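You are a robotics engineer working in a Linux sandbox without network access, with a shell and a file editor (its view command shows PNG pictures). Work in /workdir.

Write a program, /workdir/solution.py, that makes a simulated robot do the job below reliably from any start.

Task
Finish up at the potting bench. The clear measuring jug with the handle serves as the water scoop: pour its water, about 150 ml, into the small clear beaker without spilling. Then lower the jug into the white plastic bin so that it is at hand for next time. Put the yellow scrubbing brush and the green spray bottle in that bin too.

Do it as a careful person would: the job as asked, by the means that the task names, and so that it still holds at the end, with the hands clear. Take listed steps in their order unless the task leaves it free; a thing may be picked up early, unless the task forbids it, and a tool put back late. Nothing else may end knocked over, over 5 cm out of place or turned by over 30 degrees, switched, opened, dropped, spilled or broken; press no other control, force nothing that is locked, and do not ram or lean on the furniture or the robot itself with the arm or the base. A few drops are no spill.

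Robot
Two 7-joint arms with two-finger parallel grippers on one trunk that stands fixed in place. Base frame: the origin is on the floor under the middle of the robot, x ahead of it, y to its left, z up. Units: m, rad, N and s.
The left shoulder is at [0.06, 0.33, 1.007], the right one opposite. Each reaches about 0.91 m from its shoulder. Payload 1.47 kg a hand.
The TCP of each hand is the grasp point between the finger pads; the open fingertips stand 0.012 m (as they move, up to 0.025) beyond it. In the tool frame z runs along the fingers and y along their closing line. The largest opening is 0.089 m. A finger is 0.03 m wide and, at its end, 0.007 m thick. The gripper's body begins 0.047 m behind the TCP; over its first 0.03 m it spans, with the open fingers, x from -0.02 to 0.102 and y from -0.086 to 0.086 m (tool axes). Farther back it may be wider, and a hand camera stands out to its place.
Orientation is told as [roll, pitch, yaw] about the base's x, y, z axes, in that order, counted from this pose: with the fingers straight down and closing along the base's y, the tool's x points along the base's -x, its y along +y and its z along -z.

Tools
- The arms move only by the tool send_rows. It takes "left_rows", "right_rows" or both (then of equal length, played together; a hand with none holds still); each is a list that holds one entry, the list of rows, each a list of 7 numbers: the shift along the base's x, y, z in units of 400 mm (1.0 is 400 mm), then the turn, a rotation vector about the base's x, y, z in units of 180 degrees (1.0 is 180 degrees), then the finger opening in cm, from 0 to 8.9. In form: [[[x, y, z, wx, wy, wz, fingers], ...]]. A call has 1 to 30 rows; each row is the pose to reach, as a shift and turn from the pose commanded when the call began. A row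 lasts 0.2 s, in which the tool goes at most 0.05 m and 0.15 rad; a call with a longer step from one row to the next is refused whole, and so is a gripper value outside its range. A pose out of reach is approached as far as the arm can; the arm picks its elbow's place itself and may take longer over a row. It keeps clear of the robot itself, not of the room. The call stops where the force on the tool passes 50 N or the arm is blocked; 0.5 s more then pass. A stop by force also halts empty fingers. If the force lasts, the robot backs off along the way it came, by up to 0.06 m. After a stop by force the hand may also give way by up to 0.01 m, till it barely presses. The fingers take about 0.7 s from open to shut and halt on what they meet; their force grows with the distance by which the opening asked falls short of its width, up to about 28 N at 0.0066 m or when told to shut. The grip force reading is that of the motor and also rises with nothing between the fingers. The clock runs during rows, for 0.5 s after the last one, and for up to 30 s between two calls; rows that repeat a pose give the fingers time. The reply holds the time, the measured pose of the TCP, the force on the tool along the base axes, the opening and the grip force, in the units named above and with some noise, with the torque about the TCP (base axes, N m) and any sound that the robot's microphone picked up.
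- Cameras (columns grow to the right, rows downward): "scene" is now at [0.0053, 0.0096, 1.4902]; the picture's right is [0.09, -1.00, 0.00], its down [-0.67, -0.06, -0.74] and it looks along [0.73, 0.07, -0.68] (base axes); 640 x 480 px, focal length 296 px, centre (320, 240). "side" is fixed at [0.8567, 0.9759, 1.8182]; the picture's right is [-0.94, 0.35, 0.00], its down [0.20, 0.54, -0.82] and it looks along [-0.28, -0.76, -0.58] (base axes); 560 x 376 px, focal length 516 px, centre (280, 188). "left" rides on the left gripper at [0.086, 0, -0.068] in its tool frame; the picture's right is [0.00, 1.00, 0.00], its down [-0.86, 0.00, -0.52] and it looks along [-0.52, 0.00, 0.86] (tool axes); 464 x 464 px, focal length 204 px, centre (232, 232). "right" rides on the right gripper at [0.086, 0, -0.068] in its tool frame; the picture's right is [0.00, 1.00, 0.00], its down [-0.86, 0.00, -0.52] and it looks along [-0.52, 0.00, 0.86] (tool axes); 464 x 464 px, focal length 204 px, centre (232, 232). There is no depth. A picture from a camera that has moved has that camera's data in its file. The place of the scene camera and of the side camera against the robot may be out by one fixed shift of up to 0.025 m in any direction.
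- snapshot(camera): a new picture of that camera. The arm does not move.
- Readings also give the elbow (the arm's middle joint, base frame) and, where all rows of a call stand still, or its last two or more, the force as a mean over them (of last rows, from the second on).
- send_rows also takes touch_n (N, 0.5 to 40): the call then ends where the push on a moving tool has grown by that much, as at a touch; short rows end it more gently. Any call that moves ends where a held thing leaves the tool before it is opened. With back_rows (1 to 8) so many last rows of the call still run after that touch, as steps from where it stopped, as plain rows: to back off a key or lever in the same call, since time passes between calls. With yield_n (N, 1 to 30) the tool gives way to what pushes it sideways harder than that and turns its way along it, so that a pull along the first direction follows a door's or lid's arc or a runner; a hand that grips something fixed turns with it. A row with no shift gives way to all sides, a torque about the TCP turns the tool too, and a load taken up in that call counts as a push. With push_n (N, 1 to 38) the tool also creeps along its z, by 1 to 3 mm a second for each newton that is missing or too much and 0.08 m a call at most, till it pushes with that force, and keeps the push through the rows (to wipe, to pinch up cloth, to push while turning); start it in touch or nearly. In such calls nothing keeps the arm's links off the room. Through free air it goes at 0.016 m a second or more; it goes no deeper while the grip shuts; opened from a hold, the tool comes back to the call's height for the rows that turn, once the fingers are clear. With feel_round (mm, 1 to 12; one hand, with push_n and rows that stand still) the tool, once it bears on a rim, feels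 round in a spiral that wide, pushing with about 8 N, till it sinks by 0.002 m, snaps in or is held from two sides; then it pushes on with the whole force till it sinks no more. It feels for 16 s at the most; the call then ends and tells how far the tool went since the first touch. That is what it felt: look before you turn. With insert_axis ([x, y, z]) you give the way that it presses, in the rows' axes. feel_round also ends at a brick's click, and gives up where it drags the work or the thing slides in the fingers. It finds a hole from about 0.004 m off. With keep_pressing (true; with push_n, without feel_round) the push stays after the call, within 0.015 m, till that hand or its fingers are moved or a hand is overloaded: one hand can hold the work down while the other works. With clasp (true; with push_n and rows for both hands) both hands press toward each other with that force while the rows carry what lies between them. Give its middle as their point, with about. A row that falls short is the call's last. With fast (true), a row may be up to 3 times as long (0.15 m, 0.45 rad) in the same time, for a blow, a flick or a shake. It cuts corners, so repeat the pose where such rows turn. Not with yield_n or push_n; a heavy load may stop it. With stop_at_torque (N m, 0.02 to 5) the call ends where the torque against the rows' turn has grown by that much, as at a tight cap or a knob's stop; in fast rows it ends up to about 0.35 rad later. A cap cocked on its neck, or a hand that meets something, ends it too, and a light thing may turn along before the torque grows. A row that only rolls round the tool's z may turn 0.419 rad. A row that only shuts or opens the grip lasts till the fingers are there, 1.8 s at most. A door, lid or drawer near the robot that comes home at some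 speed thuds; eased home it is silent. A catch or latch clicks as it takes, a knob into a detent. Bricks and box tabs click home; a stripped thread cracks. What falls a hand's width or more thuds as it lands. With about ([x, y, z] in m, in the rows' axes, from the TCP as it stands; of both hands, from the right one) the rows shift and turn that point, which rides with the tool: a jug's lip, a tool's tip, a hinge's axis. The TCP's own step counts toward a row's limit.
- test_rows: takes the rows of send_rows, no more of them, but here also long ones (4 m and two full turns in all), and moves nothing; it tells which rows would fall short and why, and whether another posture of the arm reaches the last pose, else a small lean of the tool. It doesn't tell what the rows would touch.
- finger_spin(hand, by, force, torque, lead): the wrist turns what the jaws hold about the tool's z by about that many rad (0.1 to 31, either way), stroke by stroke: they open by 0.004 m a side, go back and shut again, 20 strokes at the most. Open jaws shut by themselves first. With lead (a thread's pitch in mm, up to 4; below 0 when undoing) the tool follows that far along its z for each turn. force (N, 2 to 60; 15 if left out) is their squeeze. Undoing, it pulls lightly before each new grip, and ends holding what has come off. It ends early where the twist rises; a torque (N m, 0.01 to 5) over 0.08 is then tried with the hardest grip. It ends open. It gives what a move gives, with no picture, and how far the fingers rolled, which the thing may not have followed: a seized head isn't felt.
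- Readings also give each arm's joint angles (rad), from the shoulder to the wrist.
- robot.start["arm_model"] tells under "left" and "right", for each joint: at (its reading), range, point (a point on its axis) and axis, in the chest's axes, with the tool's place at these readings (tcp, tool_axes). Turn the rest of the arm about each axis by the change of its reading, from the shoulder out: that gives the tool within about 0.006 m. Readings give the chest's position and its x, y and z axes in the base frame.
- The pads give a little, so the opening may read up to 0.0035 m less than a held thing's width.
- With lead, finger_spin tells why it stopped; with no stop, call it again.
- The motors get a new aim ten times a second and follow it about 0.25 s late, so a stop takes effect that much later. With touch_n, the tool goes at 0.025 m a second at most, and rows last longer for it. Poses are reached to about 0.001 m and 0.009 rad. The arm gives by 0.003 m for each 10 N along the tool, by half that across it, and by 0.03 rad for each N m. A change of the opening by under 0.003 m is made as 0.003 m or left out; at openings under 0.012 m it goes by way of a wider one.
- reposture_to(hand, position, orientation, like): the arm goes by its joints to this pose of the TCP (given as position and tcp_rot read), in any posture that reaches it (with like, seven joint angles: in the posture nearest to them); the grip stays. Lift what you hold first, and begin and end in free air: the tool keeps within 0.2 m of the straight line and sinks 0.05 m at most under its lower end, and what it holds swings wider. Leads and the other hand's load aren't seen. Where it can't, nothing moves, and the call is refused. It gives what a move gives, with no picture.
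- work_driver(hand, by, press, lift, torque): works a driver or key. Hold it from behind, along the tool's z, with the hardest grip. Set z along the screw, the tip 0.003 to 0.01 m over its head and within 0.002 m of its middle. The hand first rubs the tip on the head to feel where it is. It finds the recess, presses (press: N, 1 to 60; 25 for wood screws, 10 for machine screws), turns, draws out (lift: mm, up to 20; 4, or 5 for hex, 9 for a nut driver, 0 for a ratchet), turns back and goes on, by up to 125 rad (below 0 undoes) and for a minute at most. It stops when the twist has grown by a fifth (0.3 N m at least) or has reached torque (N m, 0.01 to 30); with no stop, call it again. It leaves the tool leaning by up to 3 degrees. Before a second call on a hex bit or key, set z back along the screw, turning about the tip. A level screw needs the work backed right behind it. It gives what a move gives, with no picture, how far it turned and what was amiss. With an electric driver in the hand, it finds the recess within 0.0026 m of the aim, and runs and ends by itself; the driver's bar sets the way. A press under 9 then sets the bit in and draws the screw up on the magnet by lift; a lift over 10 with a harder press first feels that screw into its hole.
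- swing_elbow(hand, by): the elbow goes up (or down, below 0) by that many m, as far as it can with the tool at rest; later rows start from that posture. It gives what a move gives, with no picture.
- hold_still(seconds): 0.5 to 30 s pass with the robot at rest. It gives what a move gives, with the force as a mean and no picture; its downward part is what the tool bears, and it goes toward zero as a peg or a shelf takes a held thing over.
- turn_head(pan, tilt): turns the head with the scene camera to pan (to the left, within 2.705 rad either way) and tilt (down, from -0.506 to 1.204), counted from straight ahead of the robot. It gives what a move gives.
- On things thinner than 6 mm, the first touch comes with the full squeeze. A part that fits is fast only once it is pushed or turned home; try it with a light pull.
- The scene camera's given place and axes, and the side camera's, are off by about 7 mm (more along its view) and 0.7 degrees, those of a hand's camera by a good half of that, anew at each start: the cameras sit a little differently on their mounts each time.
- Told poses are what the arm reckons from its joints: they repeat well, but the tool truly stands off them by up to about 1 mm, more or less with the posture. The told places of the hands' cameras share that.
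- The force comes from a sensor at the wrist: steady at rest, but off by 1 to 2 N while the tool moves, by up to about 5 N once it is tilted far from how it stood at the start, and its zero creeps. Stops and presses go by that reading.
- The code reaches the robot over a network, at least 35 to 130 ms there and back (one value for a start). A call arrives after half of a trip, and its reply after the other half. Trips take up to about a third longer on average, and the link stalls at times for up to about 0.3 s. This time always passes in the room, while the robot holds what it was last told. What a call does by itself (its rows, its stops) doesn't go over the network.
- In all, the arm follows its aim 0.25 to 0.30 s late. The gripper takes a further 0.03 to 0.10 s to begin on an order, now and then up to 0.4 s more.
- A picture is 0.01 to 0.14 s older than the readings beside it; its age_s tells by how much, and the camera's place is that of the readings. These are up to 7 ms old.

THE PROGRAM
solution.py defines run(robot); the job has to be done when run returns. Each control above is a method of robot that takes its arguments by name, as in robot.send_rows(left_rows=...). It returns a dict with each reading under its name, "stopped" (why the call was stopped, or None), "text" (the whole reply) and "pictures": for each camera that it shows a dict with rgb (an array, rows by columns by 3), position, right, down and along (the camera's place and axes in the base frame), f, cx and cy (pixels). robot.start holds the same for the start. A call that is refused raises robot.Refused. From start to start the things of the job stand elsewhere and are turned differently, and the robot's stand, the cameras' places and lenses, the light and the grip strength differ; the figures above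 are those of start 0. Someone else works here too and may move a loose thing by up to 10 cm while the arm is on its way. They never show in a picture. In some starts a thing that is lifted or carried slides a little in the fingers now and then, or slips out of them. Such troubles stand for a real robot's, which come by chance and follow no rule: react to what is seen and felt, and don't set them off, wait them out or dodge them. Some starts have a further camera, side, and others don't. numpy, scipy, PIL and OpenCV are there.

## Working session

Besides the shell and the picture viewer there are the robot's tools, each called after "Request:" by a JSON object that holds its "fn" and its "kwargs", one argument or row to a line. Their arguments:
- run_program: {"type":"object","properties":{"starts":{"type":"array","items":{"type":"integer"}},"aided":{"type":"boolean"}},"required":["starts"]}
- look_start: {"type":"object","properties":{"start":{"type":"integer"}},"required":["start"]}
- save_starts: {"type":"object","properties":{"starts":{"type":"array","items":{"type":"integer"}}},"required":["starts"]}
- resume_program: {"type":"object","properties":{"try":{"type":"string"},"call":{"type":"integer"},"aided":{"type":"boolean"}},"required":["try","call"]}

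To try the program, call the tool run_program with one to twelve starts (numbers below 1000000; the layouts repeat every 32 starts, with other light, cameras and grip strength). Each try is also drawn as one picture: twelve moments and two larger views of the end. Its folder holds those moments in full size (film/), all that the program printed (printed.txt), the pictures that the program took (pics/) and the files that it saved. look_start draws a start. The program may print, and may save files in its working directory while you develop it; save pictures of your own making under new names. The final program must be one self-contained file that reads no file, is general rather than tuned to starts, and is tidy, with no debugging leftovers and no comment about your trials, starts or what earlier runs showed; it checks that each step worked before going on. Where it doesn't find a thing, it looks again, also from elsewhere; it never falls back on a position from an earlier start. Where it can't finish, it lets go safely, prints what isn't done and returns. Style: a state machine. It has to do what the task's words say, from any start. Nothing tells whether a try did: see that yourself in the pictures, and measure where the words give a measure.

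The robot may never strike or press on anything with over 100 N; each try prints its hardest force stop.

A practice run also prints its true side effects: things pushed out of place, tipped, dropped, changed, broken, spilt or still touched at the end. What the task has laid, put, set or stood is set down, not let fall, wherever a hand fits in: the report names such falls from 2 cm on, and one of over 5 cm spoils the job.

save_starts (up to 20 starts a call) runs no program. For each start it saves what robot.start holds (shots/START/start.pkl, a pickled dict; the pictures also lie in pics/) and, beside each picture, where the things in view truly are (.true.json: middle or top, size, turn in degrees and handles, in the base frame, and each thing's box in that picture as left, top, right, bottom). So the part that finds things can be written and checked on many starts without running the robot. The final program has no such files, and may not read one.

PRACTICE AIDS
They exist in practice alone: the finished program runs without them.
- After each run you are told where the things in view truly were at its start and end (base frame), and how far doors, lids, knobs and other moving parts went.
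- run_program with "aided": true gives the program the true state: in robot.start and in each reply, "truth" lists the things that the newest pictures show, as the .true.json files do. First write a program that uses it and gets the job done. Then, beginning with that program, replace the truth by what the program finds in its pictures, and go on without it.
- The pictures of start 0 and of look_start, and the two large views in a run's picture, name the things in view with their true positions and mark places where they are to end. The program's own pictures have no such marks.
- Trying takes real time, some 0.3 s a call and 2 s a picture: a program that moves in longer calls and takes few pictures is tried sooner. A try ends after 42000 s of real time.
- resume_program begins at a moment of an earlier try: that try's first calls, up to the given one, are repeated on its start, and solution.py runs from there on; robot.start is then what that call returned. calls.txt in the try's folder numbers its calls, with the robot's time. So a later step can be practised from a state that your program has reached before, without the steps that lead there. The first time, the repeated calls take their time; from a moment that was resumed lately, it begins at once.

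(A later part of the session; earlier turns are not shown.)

```bash
cd /workdir/src && cat e_body.py f_job.py z_record.py
```

```text
# ---------------------------------------------------------------- driving the robot

class Trouble(Exception):
    """A step did not go as it should."""


class Body:
    """The robot's controls, with the latest readings."""

    def __init__(self, robot):
        self.robot = robot
        self.readings = dict(robot.start)
        self.arms = {hand: Arm(robot.start, hand) for hand in HANDS}
        self.fingers = {hand: self.width(hand) for hand in HANDS}     # the opening last asked for

    def call(self, control, **arguments):
        try:
            reply = getattr(self.robot, control)(**arguments)
        except self.robot.Refused as refusal:
            raise Trouble(f"{control} was refused: {refusal}") from refusal
        self.readings.update(reply)
        return reply

    def tool(self, hand):
        pose = shift(*self.readings[hand + "_position"])
        pose[:3, :3] = Rotation.from_euler("xyz", self.readings[hand + "_tcp_rot"]).as_matrix()
        return pose @ FINGERS_DOWN

    def joints(self, hand):
        return np.array(self.readings[hand + "_joint angles"])

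    def width(self, hand):
        return self.readings[hand + "_width"]

    def load(self, hand):
        """The downward force on the hand at rest. Only differences at one attitude of the tool mean much."""
        return -self.call("hold_still", seconds=1.0)[hand + "_contact_force"][2]

    def send(self, hand, poses, **options):
        """One call that leads through the poses, a row for each. Returns why it stopped, if it did."""
        move, spin = difference(self.tool(hand), np.array(poses))
        rows = np.c_[move / 0.4, spin / np.pi, np.full(len(poses), min(100 * self.fingers[hand], 8.9))]
        return self.call("send_rows", **{hand + "_rows": [rows.tolist()]}, **options)["stopped"]

    def rows_to(self, hand, route, pace, twist):
        poses, start = [], self.tool(hand)
        for end in route:
            move, spin = difference(start, end)
            count = int(max(length(move) / pace, length(spin) / twist)) + 1
            poses += [advance(start, move * k / count, spin * k / count) for k in range(1, count + 1)]
            start = end
        return poses

    def follow(self, hand, route, pace=0.03, twist=0.1, **options):
        """Moves in straight lines through the route's poses. Pace (m) and twist (rad) are the steps of a row."""
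        poses = self.rows_to(hand, route, pace, twist)
        for part in np.array_split(poses, -(-len(poses) // 29)):
            stopped = self.send(hand, self.rows_to(hand, part[:1], 0.045, 0.14)[-2:] + list(part[1:]), **options)
            if not stopped and has_moved(self.tool(hand), part[-1], 0.004, 0.04):
                stopped = self.send(hand, self.rows_to(hand, part[-1:], pace / 2, twist / 2)[:30], **options)
            if stopped:
                raise Trouble(f"the {hand} hand was stopped: {stopped}")
            if has_moved(self.tool(hand), part[-1], 0.012, 0.08):
                raise Trouble(f"the {hand} hand fell short")

    def lower_until_borne(self, hand, depth):
        """Goes straight down, gently, until something takes the load off the hand."""
        hanging, lowest = self.load(hand), shift(z=-depth) @ self.tool(hand)
        for _ in range(12):
            if self.send(hand, self.rows_to(hand, [lowest], 0.002, 0.1)[:30], touch_n=3.5):
                self.send(hand, [shift(z=-0.0012) @ self.tool(hand)])
                if hanging - self.load(hand) > 1.5:
                    return
            if self.tool(hand)[2, 3] < lowest[2, 3] + 0.002:
                break
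        raise Trouble(f"nothing took the load off the {hand} hand")

    def set_fingers(self, hand, opening):
        self.fingers[hand] = opening
        self.send(hand, [self.tool(hand)])
        self.call("hold_still", seconds=0.5)
        return self.width(hand)

    def swing(self, hand, joints):
        """Goes to a posture by the joints. The robot does not always find its way there at the first attempt."""
        tool = self.arms[hand].forward(joints[None])[0][0]
        angles = Rotation.from_matrix((tool @ invert(FINGERS_DOWN))[:3, :3]).as_euler("xyz")
        for _ in range(3):
            with suppress(Trouble):
                reply = self.call("reposture_to", hand=hand, position=tool[:3, 3].tolist(),
                                  orientation=angles.tolist(), like=joints.tolist())
                if reply["stopped"] or np.abs(self.joints(hand) - joints).max() < 0.5:
                    break
        if has_moved(self.tool(hand), tool, 0.015, 0.1):
            raise Trouble(f"the {hand} arm did not get to its posture")

    def picture(self, camera):
        return self.call("snapshot", camera=camera)["pictures"][camera]


# ---------------------------------------------------------------- the job

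STOW_ORDER = ("jug", "brush", "bottle")
MOST_STEPS, MOST_GRIPS = 160, 7       # in all, and of one thing
PARKED = (0.30, 0.58, 1.28, -0.55, 0.9)
LOOKOUTS = [(0.33, 0.30, 1.29, -0.25, 0.85), (0.50, 0.22, 1.27, -0.2, 0.8), (0.45, 0.48, 1.26, -0.7, 0.85),
            (0.35, 0.48, 1.29, 0.2, 0.6)]
# The pour: the tilts to pass in degrees, the turn of one row in rad, and whether to check the aim first.
POUR_STEPS = [((30, 45), 0.05, True), ((52, 62), 0.025, True), ((75,), 0.008, True), ((78, 88), 0.0085, False),
              ((100,), 0.02, False)]
LEAST_WATER, LEAST_WEIGHT = 0.6, 0.5      # N
LONGEST_SLIDE = 0.011                     # in the fingers; after more, the grip is no longer trusted
UP = np.array([0.0, 0.0, 1.0])


def other(hand):
    return HANDS[hand == "left"]


@dataclass
class Pour:
    beaker: np.ndarray     # the pose that the lip is aimed at
    heading: float
    extra: float
    load: float            # on the hand, before the jug is tipped


@dataclass
class Errand:
    """What one hand is doing with one thing."""
    name: str
    hand: str
    grip: Grip
    hover: np.ndarray             # the posture from which it comes
    spot: np.ndarray = None       # where on the bench to set it down, if it is only taken for a better grip
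    up: np.ndarray = None         # the way up in the thing's frame, when it was gripped
    hold: np.ndarray = None       # the tool's pose in the thing's frame, while it is held
    pour: Pour = None             # while it is over the beaker
    goal: np.ndarray = None       # the thing's pose where it is being set down

    @property
    def label(self):
        return SHAPES[self.name].label

    @property
    def has_slid(self):
        return abs((self.hold - self.grip.tool)[:3, 3] @ self.up) > LONGEST_SLIDE


class Job:
    """The state machine. Each state is a method that does one step, checks it, and returns the next state.

    begin > survey > choose > approach > take > (bring_to_beaker > pour > tip_back >) bring > set_down > survey ...
    A state that raises Trouble is followed by recover.
    """

    def __init__(self, robot):
        self.body = Body(robot)
        self.eyes = Eyes(self.body)
        self.parked = {hand: arm.posture_at(*PARKED) for hand, arm in self.body.arms.items()}
        self.lookout = {hand: arm.posture_at(*LOOKOUTS[0]) for hand, arm in self.body.arms.items()}
        self.grips = {"pour": pouring_grips(), "jug": jug_grips(), "brush": brush_grips(), "bottle": bottle_grips()}
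        self.grips_taken = dict.fromkeys(STOW_ORDER, 0)
        self.world = None
        self.errand = None
        self.blocked_spots = []
        self.times_emptied, self.water_out = 0, 0.0
        self.stowed = set()
        self.given_up = {}        # the reason for each thing, or for "water"

    def run(self):
        state = self.begin
        for _ in range(MOST_STEPS):
            try:
                state = state()
            except Trouble as trouble:
                print(f"Trouble in {state.__name__}: {trouble}.")
                state = self.recover
            if state is None:
                break
        self.let_go()
        self.report()

    # ---- what is left to do

    @property
    def poured(self):
        return self.times_emptied > 0 and self.water_out > LEAST_WATER

    def must_pour(self, name):
        return name == "jug" and not self.poured and "water" not in self.given_up

    def left_to_stow(self):
        return [name for name in STOW_ORDER if name not in self.stowed and name not in self.given_up]

    def report(self):
        undone = [] if self.poured else [("water", "the water is not poured into the beaker")]
        undone += [(name, f"the {SHAPES[name].label} is not in the bin") for name in STOW_ORDER
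                   if name not in self.stowed]
        for key, text in undone:
            print(f"Not done: {text} ({self.given_up.get(key, 'the job was broken off')}).")
        if not undone:
            print("Done: the water is in the beaker; the jug, the brush and the spray bottle are in the bin.")

    # ---- seeing

    def note(self, name, pose):
        """Enters a thing's pose in the map. What is in the bin goes along when the bin is moved."""
        if name == "bin" and name in self.world.things:
            before = self.world.things[name]
            pose = pose @ turn_z(np.pi * (np.cos(yaw_of(pose) - yaw_of(before)) < 0))
            if has_moved(before, pose, 0.012, rad(4)):
                for inside in self.stowed:
                    self.world = self.world.moved(inside, pose @ invert(before) @ self.world.things[inside])
        self.world = self.world.moved(name, pose)

    def find(self, name, views):
        """Finds a thing: near its last place, or else anywhere. Returns whether it shows."""
        finder = Finder(name, views, self.world)
        pose = finder.around(self.world.things[name]) if name in self.world.things else None
        if pose is None:
            pose = finder.anywhere(may_lie=self.grips_taken.get(name, 0) > 0)
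        if pose is not None:
            self.note(name, pose)
        return pose is not None

    def follow_up(self, name, views):
        """Measures a thing near its last place. Returns whether it shows there."""
        pose = Finder(name, views, self.world).around(self.world.things[name])
        if pose is not None:
            self.note(name, pose)
        return pose is not None

    def confirm(self, name, views, planned, distance, angle):
        """Measures a thing anew, and checks that the plan made for it still holds."""
        if not self.follow_up(name, views):
            raise Trouble(f"the {SHAPES[name].label} does not show where it was")
        if has_moved(planned, self.world.things[name], distance, angle):
            raise Trouble(f"the {SHAPES[name].label} has been moved")

    def holds_something(self):
        return self.errand is not None and self.errand.hold is not None and self.body.width(self.errand.hand) > 0.002

    def check_hold(self, from_all_sides=False):
        """Checks that the thing is still in the fingers, and measures how it sits there. Returns the views."""
        errand, tool = self.errand, self.body.tool(self.errand.hand)
        if not self.holds_something():
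            raise Trouble(f"the {errand.label} is no longer in the fingers")
        views = self.eyes.look() if from_all_sides else self.eyes.look(errand.hand)
        hold = Finder(errand.name, views, self.world).hold_in(tool, errand.hold, errand.grip.play, errand.up)
        if not from_all_sides and has_moved(errand.hold, hold, 0.006, rad(4)):
            return self.check_hold(from_all_sides=True)
        errand.hold = hold
        self.note(errand.name, tool @ invert(hold))
        return views

    # ---- planning

    def planner(self, hand, name=None, world=None, other_joints=None):
        rest = self.parked[other(hand)] if other_joints is None else other_joints
        return Planner(self.body.arms[hand], world or self.world, self.body.arms[other(hand)].solids(rest), name)

    def held_plans(self):
        errand = self.errand
        return Plans(cost=np.zeros(1), choice=np.zeros(1, int), joints=self.body.joints(errand.hand)[None],
                     grip=errand.hold[None], way_out=errand.grip.way_out[None])

    def ways_on(self, name, hand, world):
        """The grips, and the ways in which this hand can do all that is next for the thing."""
        planner = self.planner(hand, name, world)
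        if self.must_pour(name):
            return self.grips["pour"], planner.pours(planner.takes(self.grips["pour"], self.lookout[hand]))
        return self.grips[name], planner.stows(planner.takes(self.grips[name], self.lookout[hand], 8))

    def sparing(self, name, ways):
        """The ways to stow a thing, best first, with an eye to the room that the later ones need."""
        world, later = self.world.without(name), []
        for next_name in self.left_to_stow():
            if next_name != name:
                hand = HANDS[int(world.things[next_name][1, 3] < 0)]
                later.append((self.planner(hand, next_name, world), self.ways_on(next_name, hand, world)[1]))
        for spot in self.blocked_spots:
            ways.cost = ways.cost + 15 * (length((ways.goal - spot)[:, :2, 3]) < 0.03)
        return leave_room(name, ways, later)

    def way_to_regrip(self, name, plans_of):
        """The cost, the hand and the way to set the thing down on the bench so that a hand can go on with it."""
        options = []
        for hand, taker in itertools.product(plans_of, HANDS):
            handy = (0.48, 0.13 * self.body.arms[taker].outward)
            ways = self.planner(hand, name).shifts(plans_of[hand], handy)
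            if len(ways):
                ways = ways.best(8, np.round(yaw_of(ways.goal) / rad(60)))
                options += [(ways.cost[k] + 0.5 * k, hand, taker, ways[k:k + 1]) for k in range(len(ways))]
        best = (np.inf, None, None)
        for cost, hand, taker, way in sorted(options, key=lambda option: option[0]):
            if cost + 4 > best[0]:
                break
            onward = self.ways_on(name, taker, self.world.moved(name, way.goal[0]))[1]
            if len(onward) and cost + onward.cost.min() < best[0]:
                best = (cost + onward.cost.min(), hand, way)
        return best

    def errands_for(self, name):
        """The (cost, errand) of each hand that can deal with the thing, and of a detour if those are poor."""
        options = []
        for hand in HANDS:
            grips, ways = self.ways_on(name, hand, self.world)
            if len(ways):
                cost = ways.cost.min()
                way = ways[0] if self.must_pour(name) else self.sparing(name, ways)[0]
                options.append((cost, Errand(name, hand, grips[way.choice], way.hover)))
        if all(cost > REGRIP_COST + 6 for cost, _ in options):
            takes = {hand: self.planner(hand, name).takes(self.grips[name], self.lookout[hand], 10) for hand in HANDS}
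            cost, hand, way = self.way_to_regrip(name, takes)
            if way is not None:
                way = way[0]
                options.append((cost + 4, Errand(name, hand, self.grips[name][way.choice], way.hover, way.goal)))
        return options

    # ---- moving

    def draw_back(self, hand, direction):
        """Takes an empty hand away: in this direction, or else straight up or back, as far as there is room."""
        tool = self.body.tool(hand)
        steps = [far * way for far in (HOVER, CLOSE_BY) for way in (direction, UP, -tool[:3, 2])]
        targets = shift(*np.transpose(steps)) @ tool
        plans = Plans(cost=np.zeros(1), joints=self.body.joints(hand)[None]).branch(target=targets)
        plans = self.planner(hand, self.errand and self.errand.name).play(plans, targets[:, None])
        self.body.follow(hand, [plans.target[0] if len(plans) else shift(*0.04 * direction) @ tool], pace=0.015)

    def open_and_leave(self):
        errand = self.errand
        self.body.set_fingers(errand.hand, errand.grip.opening)
        errand.hold = None
        thing = self.body.tool(errand.hand) @ invert(errand.grip.tool)
        self.draw_back(errand.hand, thing[:3, :3] @ errand.grip.way_out)

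    def swing_to(self, hand, joints):
        """Takes an empty hand to a posture, by a clear way."""
        for _ in range(3):
            now = self.body.joints(hand)
            if np.abs(now - joints).max() < 0.15:
                return
            if self.world is None:
                way = [joints]
            else:
                way = self.planner(hand, other_joints=self.body.joints(other(hand))).swings(now, joints[None])[0]
            if way is not None:
                for posture in way:
                    self.body.swing(hand, posture)
                return
            self.draw_back(hand, UP)
        raise Trouble(f"the {hand} arm has no clear way")

    def go_to_lookout(self, lookout):
        """Raises both hands high over the bench, where their cameras see all of it."""
        for hand in sorted(HANDS, key=lambda hand: -self.body.tool(hand)[0, 3]):
            if np.abs(self.body.joints(hand) - self.lookout[hand]).max() > 0.8:
                self.swing_to(hand, self.parked[hand])
        for hand, arm in self.body.arms.items():
            self.body.follow(hand, [arm.pose_at(*lookout)], pace=0.045)

    def tip(self, degrees, twist):
        errand, pour = self.errand, self.errand.pour
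        route = pouring_pose(pour.beaker, pour.heading, pour.extra, rad(degrees)) @ errand.hold
        self.body.follow(errand.hand, route, pace=0.012, twist=twist)

    def carry_on(self):
        """The state that goes on with what is held. Water is only poured from a sound grip."""
        errand = self.errand
        if self.must_pour(errand.name) and errand.spot is None and not errand.has_slid:
            return self.bring_to_beaker
        return self.bring

    def let_go(self):
        """Leaves nothing in the hands, and the hands clear."""
        with suppress(Trouble):
            if self.holds_something():
                self.body.lower_until_borne(self.errand.hand, 0.3)
            if self.errand:
                self.open_and_leave()

    # ---- states

    def begin(self):
        self.body.call("turn_head", pan=0.0, tilt=0.72)
        return self.survey

    def survey(self):
        """Finds all that is still needed. What does not show is looked for from the other lookouts."""
        self.errand = None
        missing = ["bin", *self.left_to_stow()] + ["beaker"] * self.must_pour("jug")
        for lookout in LOOKOUTS:
            self.go_to_lookout(lookout)
            views = self.eyes.look()
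            self.world = self.world or self.eyes.get_bearings(views)
            missing = [name for name in missing if not self.find(name, views)]
            if not missing:
                break
        if self.poured:
            self.follow_up("beaker", views)
        for name in missing:
            affected = {"bin": ("water", *STOW_ORDER), "beaker": ("water", "jug"), "jug": ("water", "jug")}
            for key in affected.get(name, (name,)):
                self.given_up[key] = f"the {SHAPES[name].label} was not found"
        return self.choose

    def choose(self):
        """Picks the next thing, the hand and the grip."""
        if not self.left_to_stow():
            return None
        name = self.left_to_stow()[0]
        if self.must_pour(name) and has_fallen(self.world.things[name]):
            self.given_up["water"] = "the jug fell over"
        options = self.errands_for(name) if self.grips_taken[name] < MOST_GRIPS else []
        if options:
            self.errand = min(options, key=lambda option: option[0])[1]
            return self.approach
        if self.world.in_bin(name):
            self.stowed.add(name)
        else:
            self.given_up[name] = "no hand could take it there"
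        return self.choose

    def approach(self):
        """Brings the open hand close, and measures the thing at each stop until two looks agree."""
        errand, body = self.errand, self.body
        planned = self.world.things[errand.name]
        self.swing_to(other(errand.hand), self.parked[other(errand.hand)])
        body.set_fingers(errand.hand, errand.grip.opening)
        self.swing_to(errand.hand, errand.hover)
        distance = HOVER
        for _ in range(6):
            before = self.world.things[errand.name]
            self.confirm(errand.name, self.eyes.look(errand.hand), planned, 0.025, rad(15))
            now = self.world.things[errand.name]
            if distance == CLOSE_BY and not has_moved(before, now, 0.006, rad(6)):
                return self.take
            distance = CLOSE_BY
            body.follow(errand.hand, [now @ errand.grip.backed_off(distance)], pace=0.02)
        errand.grip.cost += 3
        raise Trouble(f"the {errand.label} does not show steadily")

    def take(self):
        """Grips and lifts the thing. If it does not hang as it should, it is put back for another try."""
        errand, body = self.errand, self.body
        pose = self.world.things[errand.name]
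        self.grips_taken[errand.name] += 1
        errand.grip.cost += 3      # taken back if the grip works
        body.follow(errand.hand, [pose @ errand.grip.backed_off(CLOSE_BY), pose @ errand.grip.tool], pace=0.005,
                    touch_n=4)
        empty = body.load(errand.hand)
        if abs(body.set_fingers(errand.hand, 0.0) - errand.grip.width) > 0.006:
            raise Trouble(f"the fingers did not close on the {errand.label} as they should")
        errand.hold, errand.up = errand.grip.tool, pose[2, :3]
        errand.grip.cost -= 3
        self.check_hold()
        body.follow(errand.hand, [shift(z=0.025) @ body.tool(errand.hand)], pace=0.008)
        weight = body.load(errand.hand) - empty
        self.check_hold()
        if weight < LEAST_WEIGHT or errand.has_slid:
            errand.goal = errand.spot = pose
            return self.set_down
        return self.carry_on()

    def bring_to_beaker(self):
        errand, body = self.errand, self.body
        pours = self.planner(errand.hand, "jug").pours(self.held_plans())
        if not len(pours):
            return self.bring
        body.follow(errand.hand, pours.route[0], pace=0.02, twist=0.08)
        errand.pour = Pour(self.world.things["beaker"], pours.heading[0], pours.extra[0], body.load(errand.hand))
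        return self.pour

    def pour(self):
        """Tips the jug slowly about its lip. Until the water runs, the grip and the beaker are measured anew."""
        errand = self.errand
        planned = errand.pour.beaker
        for degrees, twist, check in POUR_STEPS:
            if check:
                self.confirm("beaker", self.check_hold(from_all_sides=True), planned, 0.02, np.inf)
                errand.pour.beaker = self.world.things["beaker"]
                if errand.has_slid:
                    raise Trouble("the jug has slid in the fingers")
            self.tip(degrees, twist)
        self.body.call("hold_still", seconds=1.5)
        self.times_emptied += 1
        return self.tip_back

    def tip_back(self):
        """Rights the jug, and weighs how much water has left it."""
        errand, body = self.errand, self.body
        tilt = np.degrees(tilt_of(body.tool(errand.hand) @ invert(errand.hold)))
        self.tip([degrees for degrees in (78, 62, 45) if degrees < tilt - 3] + [20], 0.08)
        self.water_out += errand.pour.load - body.load(errand.hand)
        errand.pour = None
        if self.times_emptied > 1 and not self.poured:
            self.given_up["water"] = "none came out of the jug"
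        views = self.check_hold(from_all_sides=True)
        if self.must_pour("jug"):
            self.find("beaker", views)
        return self.carry_on()

    def bring(self):
        """Carries the thing to just over its spot: in the bin, or on the bench if it needs a new grip."""
        errand, body = self.errand, self.body
        planner, planned, ways = self.planner(errand.hand, errand.name), self.world.things["bin"], []
        if errand.spot is not None:
            ways = planner.sets_down(self.held_plans(), errand.spot[None], [0.0], OVER_BENCH, (0.0,))
        elif not self.must_pour(errand.name):
            ways = planner.stows(self.held_plans())
            ways = self.sparing(errand.name, ways) if len(ways) else ways
        if not len(ways):
            ways = self.way_to_regrip(errand.name, {errand.hand: self.held_plans()})[2]
        if ways is None:
            ways = planner.shifts(self.held_plans(), body.tool(errand.hand)[:2, 3])
        if not len(ways):
            return None
        errand.goal = ways.goal[0]
        body.follow(errand.hand, ways.route[0, :4], pace=0.025)
        self.confirm("bin", self.check_hold(from_all_sides=True), planned, 0.012, rad(4))
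        self.blocked_spots.append(errand.goal)      # taken back if the way down is free
        body.follow(errand.hand, [shift(z=LAST_DROP) @ errand.goal @ errand.hold], pace=0.005, touch_n=4)
        self.blocked_spots.pop()
        return self.set_down

    def set_down(self):
        """Lowers the thing until it stands, lets go, and looks where it is."""
        errand = self.errand
        self.body.lower_until_borne(errand.hand, LAST_DROP + 0.025)
        if not self.holds_something():
            raise Trouble(f"the {errand.label} is no longer in the fingers")
        self.note(errand.name, errand.goal)
        self.open_and_leave()
        views = self.eyes.look(errand.hand)
        if errand.name == "jug" and self.world.in_bin("jug"):
            self.note("jug", Finder("jug", views, self.world, JUG_IN_BIN).near(errand.goal))
        elif not self.follow_up(errand.name, views):
            return self.survey
        if errand.spot is None and self.world.in_bin(errand.name):
            self.stowed.add(errand.name)
        return self.survey

    def recover(self):
        """Goes on with what is still held, after a new look. Else takes the hand away and starts afresh."""
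        errand = self.errand
        self.body.call("hold_still", seconds=1.0)
        if self.holds_something():
            if errand.pour:
                return self.tip_back
            views = self.check_hold(from_all_sides=True)
            for name in self.world.things.keys() - self.stowed - {errand.name}:
                self.follow_up(name, views)
            return self.carry_on()
        if errand:
            if errand.hold is not None:
                self.world = self.world.without(errand.name)
            with suppress(Trouble):
                self.open_and_leave()
        return self.survey


def run(robot):
    Job(robot).run()


_run = run
def run(robot):
    import pickle, inspect
    log=[]; calls=[]
    class Spy:
        start=robot.start; Refused=robot.Refused
        def __getattr__(s,n):
            f=getattr(robot,n)
            def g(**k):
                r=f(**k)
                tags=[fr.function for fr in inspect.stack(0)[1:10]]
                calls.append(dict(name=n,args=k,tags=tags,reply={a:b for a,b in r.items() if a not in('pictures',)}))
                if n=='snapshot':
                    e=job.errand
                    pics={c:{**p,'rgb':cv2.imencode('.png',p['rgb'])[1]} for c,p in r['pictures'].items()}
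                    log.append(dict(call=len(calls),tags=tags,camera=k['camera'],pictures=pics,truth=r.get('truth'),readings={a:b for a,b in job.body.readings.items() if a not in('pictures','truth','text','arm_model')},
                        errand=e and dict(name=e.name,hand=e.hand,hold=e.hold,grip=e.grip.tool),world=job.world and dict(vars(job.world))))
                return r
            return g
    job=Job(Spy()); job.body.job=job
    try: job.run()
    finally:
        pickle.dump((robot.start,log),open('log.pkl','wb')); pickle.dump(calls,open('calls.pkl','wb'))
```

```bash
cd /workdir/src && cat d_eyes.py
```

```text
# ---------------------------------------------------------------- pictures

# Shades as log(red / green) and log(blue / green), less those of the bench's wood. Gloss makes them paler.
SHADES = {"wood": [(0.03, -0.07), (-0.06, 0.1)], "wall": [(-0.45, 0.07)], "white": [(-0.34, 0.35)],
          "yellow": [(-0.19, -0.48), (-0.23, -0.25), (-0.26, -0.05)], "green": [(-0.97, -0.25), (-0.62, -0.2)],
          "orange": [(0.1, -0.55), (0.14, -1.0), (0.14, -1.5)]}
PALE = {"white": ("white",), "printed": ("white", "yellow", "green", "orange")}
USUAL_WOOD = np.float32([0.43, -0.47, 4.65])


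def sample(image, pixels):
    """The image's values at pixel positions (..., 2); zero outside it."""
    flat = pixels.reshape(-1, 2).astype(np.float32)
    values = cv2.remap(image, np.resize(flat, (len(flat) // 1000 + 1, 1000, 2)), None, cv2.INTER_LINEAR)
    return values.reshape((-1,) + image.shape[2:])[:len(flat)].reshape(pixels.shape[:-1] + image.shape[2:])


def blurred(image, blur):
    return cv2.GaussianBlur(image, (0, 0), blur)


def slope(image, blur):
    return (0.5 + 0.5 * blur) * np.dstack(np.gradient(blurred(image, blur))[::-1])


def fill(image, pixels, value):
    corners = np.round(8 * np.clip(pixels, -3000, 3000)).astype(np.int32)
    cv2.fillConvexPoly(image, cv2.convexHull(corners), value, cv2.LINE_8, 3)


def across(pixels, within):
    """Unit steps in the picture across a curve (..., points, 2), away from a pixel within it."""
    along = np.gradient(pixels, axis=-2)
    normal = along[..., ::-1] * (1, -1) / (length(along)[..., None] + 1e-9)
    return normal * np.sign(np.sum(normal * (pixels - within), -1, keepdims=True))


def bench_grid(xs, ys, z=BENCH):
    return np.stack(np.broadcast_arrays(xs[:, None], ys, z), -1)


def hand_parts(opening):
    """Convex parts that cover the fingers, their links and the gripper's body in a picture."""
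    y, tip = opening / 2, 0.026 - 1.7 * opening ** 2
    finger = [(y - 0.0005, tip), (y + 0.009, tip), (y - 0.0005, tip - 0.04), (y + 0.013, tip - 0.04)]
    link = [(y - 0.0005, tip - 0.033), (y + 0.015, tip - 0.033), (y / 2 + 0.002, -0.055), (0.06, -0.055)]
    parts = [np.array([(x, side * y, z) for x in (-0.0165, 0.0165) for y, z in outline])
             for side in (-1, 1) for outline in (finger, link)]
    return parts + [combinations((-0.03, 0.022), (-0.07, 0.07), (-0.06, -0.045)).T]


@dataclass
class Camera:
    """What has been learnt about a camera."""
    offset: np.ndarray = field(default_factory=lambda: np.zeros(3))     # from its told place, in its own axes
    wood: np.ndarray = None                                             # how it sees the bench


class View:
    """One picture. For a hand's camera, hand is the tool's pose and the opening of the fingers."""

    def __init__(self, picture, camera, hand=None):
        self.camera, self.hand = camera, hand
        self.axes = np.stack([picture[key] for key in ("right", "down", "along")], 1)
        self.told_position = picture["position"]
        self.focal, self.centre = picture["f"], np.array([picture["cx"], picture["cy"]]) - 0.5
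        self.size = picture["rgb"].shape[1::-1]
        red, green, blue = np.moveaxis(np.log(blurred(picture["rgb"].astype(np.float32), 0.6) + 4), -1, 0)
        colours = np.dstack([red - green, blue - green, green])
        self.wood = self.wood_in(colours) if camera.wood is None else camera.wood
        self.colours = colours - self.wood
        red, blue, green = np.moveaxis(self.colours, -1, 0)
        self.apart = {name: np.min([np.hypot(red - a, blue - b) for a, b in shades], 0)
                      for name, shades in SHADES.items()}
        speckle = np.uint8(np.minimum(1000 * length(slope(blue + green, 0.7)), 255))
        self.calm = 1 / (1 + (cv2.medianBlur(speckle, 19)[..., None] / np.float32(20)) ** 2)

    @property
    def position(self):
        return self.told_position + self.axes @ self.camera.offset

    def wood_in(self, colours):
        seen = sample(colours, self.project(bench_grid(np.arange(0.4, 0.9, 0.01), np.arange(-0.6, 0.6, 0.01))))
        seen = seen[(np.abs(seen - USUAL_WOOD) < (0.3, 0.35, 0.7)).all(-1)]
        return np.median(seen, 0) if len(seen) > 200 else USUAL_WOOD

    def project(self, points):
        local = (points - self.position) @ self.axes
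        return self.centre + self.focal * local[..., :2] / np.maximum(local[..., 2:], 0.01)

    def mask(self, bodies):
        """1 where the convex bodies (sets of points) show."""
        image = np.zeros(self.size[::-1], np.float32)
        for points in bodies:
            points = points[(points - self.position) @ self.axes[:, 2] > 0.01]
            if len(points) > 2:
                fill(image, self.project(points), 1)
        return image


class Sight:
    """A view made ready for one search: blind where known things are in the way."""

    def __init__(self, view, world=None, name=None):
        self.view, self.project = view, view.project
        self.evidence, self.slopes = cache(self.evidence), cache(self.slopes)
        things = {other: pose for other, pose in (world.things if world else {}).items() if other != name}
        covers = [carry_points(things[other], part) for other in things.keys() - {"bin"}
                  for _, part in SHAPES[other].parts]
        if view.hand:
            covers += [carry_points(view.hand[0], part) for part in hand_parts(view.hand[1])]
        self.open = 1 - view.mask(covers)
        self.plain = 1.0       # zero before a pale background
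        if world:
            ys = np.arange(world.right_end, 1.0, 0.04)
            top = bench_grid(np.arange(world.front, world.wall, 0.04), ys).reshape(-1, 3)
            wall = combinations([world.wall], ys - 0.3, np.linspace(BENCH - 0.1, BENCH + 0.2, 8)).T
            self.plain = view.mask([top, wall])
            if "bin" in things:
                self.plain *= 1 - view.mask([carry_points(things["bin"], SHAPES["bin"].points)])

    def evidence(self, colour):
        """Per pixel: 1 for that colour, -1 for the background, and less for what may stand in front."""
        apart, names = self.view.apart, PALE.get(colour, (colour,))
        near, others = (np.min([apart[name] for name in apart if (name in names) == own], 0) for own in (True, False))
        own = np.clip(2 * (others - near) / (others + near), -1, 1)
        background = np.minimum(apart["wood"], apart["wall"]) <= others
        evidence = np.where(background | (own > 0), own, 0.3 * own) * self.open
        return np.minimum(evidence, self.plain) if colour in PALE else evidence

    def slopes(self, blur):
        """Per pixel, two vectors of length up to 1: toward more veil of clear plastic, and toward the darker.

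        A clear wall makes what is behind it greyer; it lightens what is dark and dims what is light.
        """
        def level(vectors, noise):
            return vectors / np.sqrt(blurred(np.sum(vectors ** 2, -1), blur) + noise ** 2)[..., None]

        (red, blue, green), calm = np.moveaxis(self.view.colours, -1, 0), self.view.calm
        way = np.tanh((0.6 - blurred(blue + green, 3)) / 0.2)[..., None]
        slopes = np.dstack([level(slope(blue - red, blur) + 0.7 * way * calm * slope(blue + green, blur), 0.03),
                            level(-calm * slope(green, blur), 0.02)])
        return slopes * cv2.erode(self.open, np.ones((5, 5)))[..., None]


# ---------------------------------------------------------------- how well poses fit a picture

COARSE, MIDDLING, FINE = 0.003, 0.0012, 0.0006      # how far an edge may be off and still count, in m


class Coloured:
    """The look of an opaque thing: the colours within its outline."""
    round, tries, enough, least_seen, clear_gain = False, 36, 0.5, 40, 3

    def __init__(self, parts):
        self.colours = list(dict.fromkeys(colour for colour, _ in parts))
        self.parts = [corners for _, corners in parts]
        self.labels = [1 + self.colours.index(colour) for colour, _ in parts]
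        self.middles = np.array([corners.mean(0) for corners in self.parts])
        self.weights = [{"white": 0.5, "printed": 0.3}.get(colour, 1.0) for colour in self.colours]
        self.spots = [hull_points([0.8 * part + 0.2 * part.mean(0) for own, part in parts if own == colour],
                                  24 // len(self.colours)) for colour in self.colours]

    def rough(self, sight, poses):
        return sum(weight * sample(sight.evidence(colour), sight.project(carry_points(poses, spots))).sum(1)
                   for colour, weight, spots in zip(self.colours, self.weights, self.spots))

    def fit(self, sight, poses, _):
        """For each pose: the evidence for it, and how much there could be."""
        sums = np.zeros((len(poses), 2))
        pixels = [sight.project(carry_points(poses, part)) for part in self.parts]
        far_to_near = np.argsort(-length(carry_points(poses, self.middles) - sight.view.position))
        low = np.clip(np.hstack(pixels).min(1), 0, sight.view.size).astype(int)
        high = np.clip(np.hstack(pixels).max(1) + 2, 0, sight.view.size).astype(int)
        for k in np.flatnonzero((high > low).all(1)):
            labels = np.zeros((high[k] - low[k])[::-1], np.uint8)
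            for part in far_to_near[k]:
                fill(labels, pixels[part][k] - low[k], self.labels[part])
            for label, (colour, weight) in enumerate(zip(self.colours, self.weights), 1):
                seen = sight.evidence(colour)[low[k, 1]:high[k, 1], low[k, 0]:high[k, 0]][labels == label]
                sums[k] += weight * seen.sum(), weight * np.abs(seen).sum()
        return sums


@dataclass
class Curve:
    """A line that shows on a clear thing."""
    points: np.ndarray
    within: float              # the height of a point on the thing's axis that lies on its inner side
    outer: float               # the weight of the edge on its outer side,
    inner: float = 0.0         # and of that on its inner side, if it is a ridge
    half_width: float = 0.0    # of the ridge
    breadth: float = 0.0       # of a flat strap, along y
    dark: bool = False         # a dark line, and not a veil
    upright: bool = False      # only there while the thing is upright


class Clear:
    """The look of a clear, round vessel: its edges."""
    round, tries, enough, least_seen, clear_gain = True, 150, 0.27, 30, 8

    def __init__(self, foot, rim, height, side_weight, curves):
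        self.foot, self.flare, self.height = foot, (rim - foot) / height, height
        self.curves, self.side_weight = curves, side_weight

    def sides(self, sight, poses):
        """The two lines along which the wall turns away from the camera."""
        x, y, z = carry_points(invert(poses), sight.view.position[None])[:, 0].T
        heights = self.height * np.linspace(0.2, 0.9, 6)
        radii = self.foot + self.flare * heights
        grazing = np.arccos(np.clip((self.foot + self.flare * z) / np.hypot(x, y), -1, 1))[:, None]
        for angle in np.arctan2(y, x)[:, None] + [-grazing, grazing]:
            points = np.stack(np.broadcast_arrays(radii * np.cos(angle), radii * np.sin(angle), heights), -1)
            yield Curve(points, self.height / 2, self.side_weight * (grazing > 0))

    def rough(self, sight, poses):
        return self.fit(sight, poses, COARSE)[:, 0]

    def fit(self, sight, poses, leeway):
        """For each pose: the evidence for it, and how much there could be."""
        view = sight.view
        distance = length(carry_points(poses, np.array([[0, 0, self.height]])).mean((0, 1)) - view.position)
        blur = 0.7 * 1.7 ** round(np.log(np.clip(leeway * view.focal / distance / 0.7, 1, 14)) / np.log(1.7))
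        sums = np.zeros((len(poses), 2))
        for curve in [*self.curves, *self.sides(sight, poses)]:
            if curve.upright and tilt_of(poses).mean() > rad(15):
                continue
            points = carry_points(poses, curve.points)
            pixels = view.project(points)
            normal = across(pixels, view.project(carry_points(poses, np.array([[0, 0, curve.within]]))))
            reach = np.hypot(0.9 + 0.6 * blur, curve.half_width * view.focal / length(points - view.position))
            if curve.breadth:
                edge = view.project(carry_points(poses, curve.points + (0, curve.breadth / 2, 0)))
                reach = np.maximum(reach, np.abs(np.sum((edge - pixels) * normal, -1)))
            edges = [(reach, -curve.outer), (-reach, curve.inner)] if curve.inner else [(0 * reach, -curve.outer)]
            for step, weight in edges:
                seen = sample(sight.slopes(blur), pixels + step[..., None] * normal)
                sums[:, 0] += (weight * np.sum((seen[..., 2:] if curve.dark else seen[..., :2]) * normal, -1)).sum(1)
            sums[:, 1] += (abs(curve.outer + curve.inner) * sample(sight.open, pixels)).sum(1)
        return sums


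LOOKS = {name: Coloured(shape.parts) for name, shape in SHAPES.items() if shape.parts}
LOOKS["jug"] = Clear(JUG_FOOT, JUG_RIM, JUG_HEIGHT, 0.5, [
    Curve(line(jug_rim(), 0.008) - (0, 0, 0.001), JUG_HEIGHT, 1.0, 0.6, 0.0014),
    Curve(line(JUG_HANDLE, 0.01), 0.07, 1.0, 1.0, 0.004, breadth=0.02),
    Curve(ring(0.0, JUG_FOOT, count=20), 0.0, 0.5),
    Curve(ring(0.026, 0.0502, count=20), 0.026, 0.8, upright=True)])      # the water
LOOKS["beaker"] = Clear(0.034, 0.034, BEAKER_HEIGHT, 1.0, [
    Curve(ring(BEAKER_HEIGHT - 0.001, 0.034, count=30), BEAKER_HEIGHT, 1.0, 1.0, 0.0008, dark=True),
    Curve(ring(0.0, 0.034, count=16), 0.0, 0.7)])
# Before the white of the bin the jug is too faint to be searched for, but it can be measured where it was put.
JUG_IN_BIN = Clear(JUG_FOOT, JUG_RIM, JUG_HEIGHT, 0.5, [
    Curve(line(jug_rim(), 0.008) - (0, 0, 0.001), JUG_HEIGHT, 1.0),
    Curve(ring(0.004, 0.047, count=30), 0.004, -1.0)])


# ---------------------------------------------------------------- finding things

def search(score, spread, rounds, count):
    """The offsets from zero, of about this spread, with the highest score (cross-entropy search)."""
    dice = np.random.default_rng(0)
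    best = middle = np.zeros(len(spread))
    scatter = np.diag(np.square(spread))
    for _ in range(rounds):
        tries = np.vstack([best, middle, dice.multivariate_normal(middle, scatter, count)])
        elite = tries[np.argsort(-score(tries), kind="stable")[:count // 6]]
        best, scatter = elite[0], 0.3 * scatter + 0.7 * (elite - middle).T @ (elite - middle) / len(elite)
        middle = elite.mean(0)
    return best


def mount_offset(views):
    """How far a hand's camera is off its told place, from the outline of the open, black fingertips."""
    def contrast(offsets):
        total = -2 * np.sum((offsets / 0.02) ** 2, 1)
        for view, side in itertools.product(views, (-1, 1)):
            (tool, opening), bright = view.hand, np.exp(view.colours[..., 2])
            y, tip = opening / 2 + 0.0005, 0.0105
            outline = line([(0.015, y + 0.007, -0.004), (0.015, y + 0.007, tip), (0.015, y, tip), (-0.015, y, tip),
                            (-0.015, y, -0.012)], 0.0015)
            points = carry_points(tool, np.vstack([outline, (0.005, y + 0.003, 0.0)]) * (1, side, 1))
            pixels = view.project(points - (offsets @ view.axes.T)[:, None])
            edge, normal = pixels[:, :-1], across(pixels[:, :-1], pixels[:, -1:])
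            for reach in (1.0, 3.5):
                step = sample(bright, edge + reach * normal) - sample(bright, edge - reach * normal)
                total += np.tanh(step).sum(1) * (sample(bright, pixels[:, -1]) < 0.5)
        return total
    return search(contrast, (0.003, 0.003, 0.004), 16, 200)


def grid(xs, ys, yaws=(0.0,)):
    x, y, yaw = combinations(xs, ys, yaws)
    return place(x, y, BENCH, yaw)


class Finder:
    """Fits one thing to a set of views."""

    def __init__(self, name, views, world, look=None):
        self.name, self.shape, self.look, self.world = name, SHAPES[name], look or LOOKS[name], world
        self.sights = [Sight(view, world, name) for view in views]

    def score(self, poses, leeway=FINE):
        return sum(self.look.fit(sight, poses, leeway)[:, 0] for sight in self.sights)

    def sums(self, pose):
        """The evidence for the pose, and how much there could be, in the two views that show it best."""
        sums = np.array([self.look.fit(sight, pose[None], FINE)[0] for sight in self.sights])
        return sums[np.argsort(-sums[:, 0])[:2]].sum(0)

    def quality(self, pose):
        evidence, possible = self.sums(pose)
        return evidence / max(possible, self.look.least_seen)

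    def shows(self, pose):
        return self.quality(pose) > self.look.enough

    def nudged(self, pose, offsets):
        """The pose shifted, and turned about the thing's middle, by each of the offsets (count, 6)."""
        middle = shift(*self.shape.middle[0])
        return advance(pose @ middle, offsets[:, :3], offsets[:, 3:]) @ invert(middle)

    def settle(self, pose, distance, leeway, rounds):
        """The best pose about this far from the given one. A standing thing stays on its foot."""
        fallen, span = has_fallen(pose), np.ptp(self.shape.points[:, 0])
        spread = distance * np.array([1, 1, 0.3 * fallen, 6 * fallen, 6 * fallen, 2.5 / span])
        worth = 0.0005 * self.sums(pose)[1]

        def score(offsets):
            return self.score(self.nudged(pose, offsets), leeway) - worth * length(offsets / (spread + 1e-9))

        return self.nudged(pose, search(score, spread, rounds * (1 + fallen), self.look.tries)[None])[0]

    def near(self, pose):
        return self.settle(self.settle(pose, 0.005, MIDDLING, 5), 0.002, FINE, 6)

    def likeliest(self, poses, count):
        scores = np.concatenate([sum(self.look.rough(sight, part) for sight in self.sights)
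                                 for part in np.array_split(poses, len(poses) // 2000 + 1)])
        return poses[np.argsort(-scores)[:count]]

    def among(self, low, high, attitude=np.eye(4)):
        """The best pose with this attitude, turned any way, between two corners of a patch of the bench."""
        low = np.maximum(low, (self.world.front, self.world.right_end))
        high = np.maximum(np.minimum(high, (self.world.wall, 1.0)), low + 0.01)
        if self.look.round and tilt_of(attitude) == 0:
            spots = self.likeliest(grid(*map(np.arange, low, high, (0.007, 0.007))), 30)
            spots = (spots[:, None] @ shift(*combinations(*[np.linspace(-0.003, 0.003, 5)] * 2))).reshape(-1, 4, 4)
            spots = spots[np.argsort(-self.score(spots))[:12]]
            poses = (spots[:, None] @ turn_z(rad(np.arange(0, 360, 10)))).reshape(-1, 4, 4)
        else:
            poses = grid(*map(np.arange, low, high, (0.018, 0.018)), rad(np.arange(0, 360, 20))) @ attitude
        poses = self.likeliest(poses, 200)
        poses = poses[np.argsort(-self.score(poses, MIDDLING))]
        tries = []
        while len(poses) and len(tries) < 4:
            tries.append(self.settle(poses[0], 0.005, MIDDLING, 4))
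            move, spin = difference(poses[0], poses)
            poses = poses[(length(move) > 0.03) | (length(spin) > 0.5)]
        return self.near(tries[np.argmax(self.score(np.array(tries)))])

    def around(self, pose, reach=0.13):
        """The thing where it was, unless it clearly fits better somewhere close by. None if it doesn't show."""
        here = self.near(pose)
        middle = carry_points(pose, self.shape.middle)[0, :2]
        attitudes = self.shape.lying() if has_fallen(pose) else [np.eye(4)]
        there = self.better(here, [self.among(middle - reach, middle + reach, attitude) for attitude in attitudes])
        return there if self.shows(there) else None

    def anywhere(self, may_lie):
        low, high = (-1, -1), (2, 0.7)
        pose = self.among(low, high)
        if may_lie and self.quality(pose) < 1.6 * self.look.enough:
            pose = self.better(pose, [self.among(low, high, attitude) for attitude in self.shape.lying()])
        return pose if self.shows(pose) else None

    def better(self, pose, rivals):
        """The best of the rivals if it is clearly better than the pose, else the pose."""
        scores = [self.score(each[None])[0] for each in (pose, *rivals)]
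        scores[0] += 0.08 * abs(scores[0])
        return (pose, *rivals)[np.argmax(scores)]

    def hold_in(self, tool, hold, play, up):
        """How the thing sits in the fingers: the given hold, unless another one clearly fits better.

        It may have slid between the pads (up is the way that it hangs, in its own frame), pivoted or turned.
        """
        play = np.r_[play, 0.012, 0.001, 0.02, 0.02]
        worth = 0.01 * self.sums(tool @ invert(hold))[1]

        def holds(offsets):
            sideways, pivot, turned, down, gap, roll, swivel = offsets.T
            slide = np.outer(sideways, np.cross(hold[:3, 1], up)) + np.outer(down, up)
            return turn_z(turned) @ shift(*slide.T) @ hold @ shift(y=gap) @ turn(np.c_[roll, pivot, swivel])

        def score(offsets, leeway=FINE, stiffness=1.0):
            strain = np.sum((offsets / play) ** 2, 1)
            return self.score(tool @ invert(holds(offsets)), leeway) - stiffness * worth * strain

        def close_in(offsets, spread, *how):
            return offsets + search(lambda more: score(offsets + more, *how), spread * play, 8, self.look.tries)

        same = close_in(0 * play, 0.1, FINE, 20.0)
        others = [close_in(close_in(first, 0.3, MIDDLING), 0.15) for first in (same, close_in(same, 1.0, COARSE))]
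        gains = score(np.array(others)) - score(same[None])
        self.gain = gains.max() / (worth + 1e-9)
        return holds(others[np.argmax(gains)][None])[0] if gains.max() > self.look.clear_gain * worth else hold


def find_bench(views):
    """The bench's front edge and right end, from where wood shows at its height."""
    xs, ys = np.arange(0.15, 1.15, 0.004), np.arange(-1.0, 0.6, 0.01)
    wood = sum(sample(Sight(view).evidence("wood"), view.project(bench_grid(xs, ys))) for view in views)
    deep = round(BENCH_DEPTH / 0.004)
    first = np.argmax(np.convolve(wood[:, ys > -0.5].sum(1), np.ones(deep), "valid"))
    end = np.argmin(np.cumsum(wood[first:first + deep].sum(0)))
    return xs[first], min(ys[end], -0.5)


def find_clutter(views, world):
    """Low boxes over the patches of the bench where no wood shows and no known thing is."""
    xs, ys = np.arange(world.front + 0.02, world.wall - 0.02, 0.01), np.arange(world.right_end + 0.03, 0.9, 0.01)
    seen = []
    for view in views:
        known = view.mask([carry_points(pose, SHAPES[name].points) for name, pose in world.things.items()])
        evidence = Sight(view).evidence("wood") * (1 - cv2.dilate(known, np.ones((7, 7))))
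        seen.append(sample(evidence, view.project(bench_grid(xs, ys))))
    covered = (np.min(seen, 0) < -0.1) & (np.max(seen, 0) < 0.5)
    patches, _ = ndimage.label(ndimage.binary_opening(ndimage.binary_closing(covered), np.ones((5, 5))))
    return [box_solid((xs[x][0] - 0.025, ys[y][0] - 0.025, BENCH), (xs[x][-1] + 0.025, ys[y][-1] + 0.025, BENCH + 0.04))
            for x, y in ndimage.find_objects(patches)]


def scene_offset(view, world):
    """How far the head's camera is off its told place, from the things that the hands' cameras have found."""
    finders = [Finder(name, [view], world) for name in world.things]
    possible = [max(finder.sums(world.things[finder.name])[1], finder.look.least_seen) for finder in finders]

    def score(offsets):
        back = shift(*-(offsets @ view.axes.T).T)
        return sum(finder.score(back @ world.things[finder.name], MIDDLING) / most
                   for finder, most in zip(finders, possible))
    return view.camera.offset + search(score, (0.012, 0.012, 0.012), 12, 48)


class Eyes:
    """The hands' cameras and the head's."""

    def __init__(self, body):
        self.body = body
        self.cameras = {name: Camera() for name in (*HANDS, "scene")}
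        self.first_views = [self.view_of(hand, body.readings["pictures"][hand]) for hand in HANDS]

    def view_of(self, name, picture):
        hand = (self.body.tool(name), self.body.width(name)) if name in HANDS else None
        return View(picture, self.cameras[name], hand)

    def look(self, *names):
        """New pictures of these cameras, or of all."""
        return [self.view_of(name, self.body.picture(name)) for name in names or self.cameras]

    def get_bearings(self, views):
        """Learns from a picture of each camera how it sees and sits, and returns a first map of the bench."""
        *hand_views, scene_view = views
        for view in views:
            view.camera.wood = view.wood
        for view, first_view in zip(hand_views, self.first_views):
            view.camera.offset = mount_offset([view, first_view])
        world = World(*find_bench(hand_views), {}, [])
        for name in SHAPES:
            pose = Finder(name, hand_views, world).anywhere(may_lie=False)
            if pose is not None:
                world = world.moved(name, pose)
        if world.things:
            scene_view.camera.offset = scene_offset(scene_view, world)
        return replace(world, clutter=find_clutter(hand_views, world))
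```

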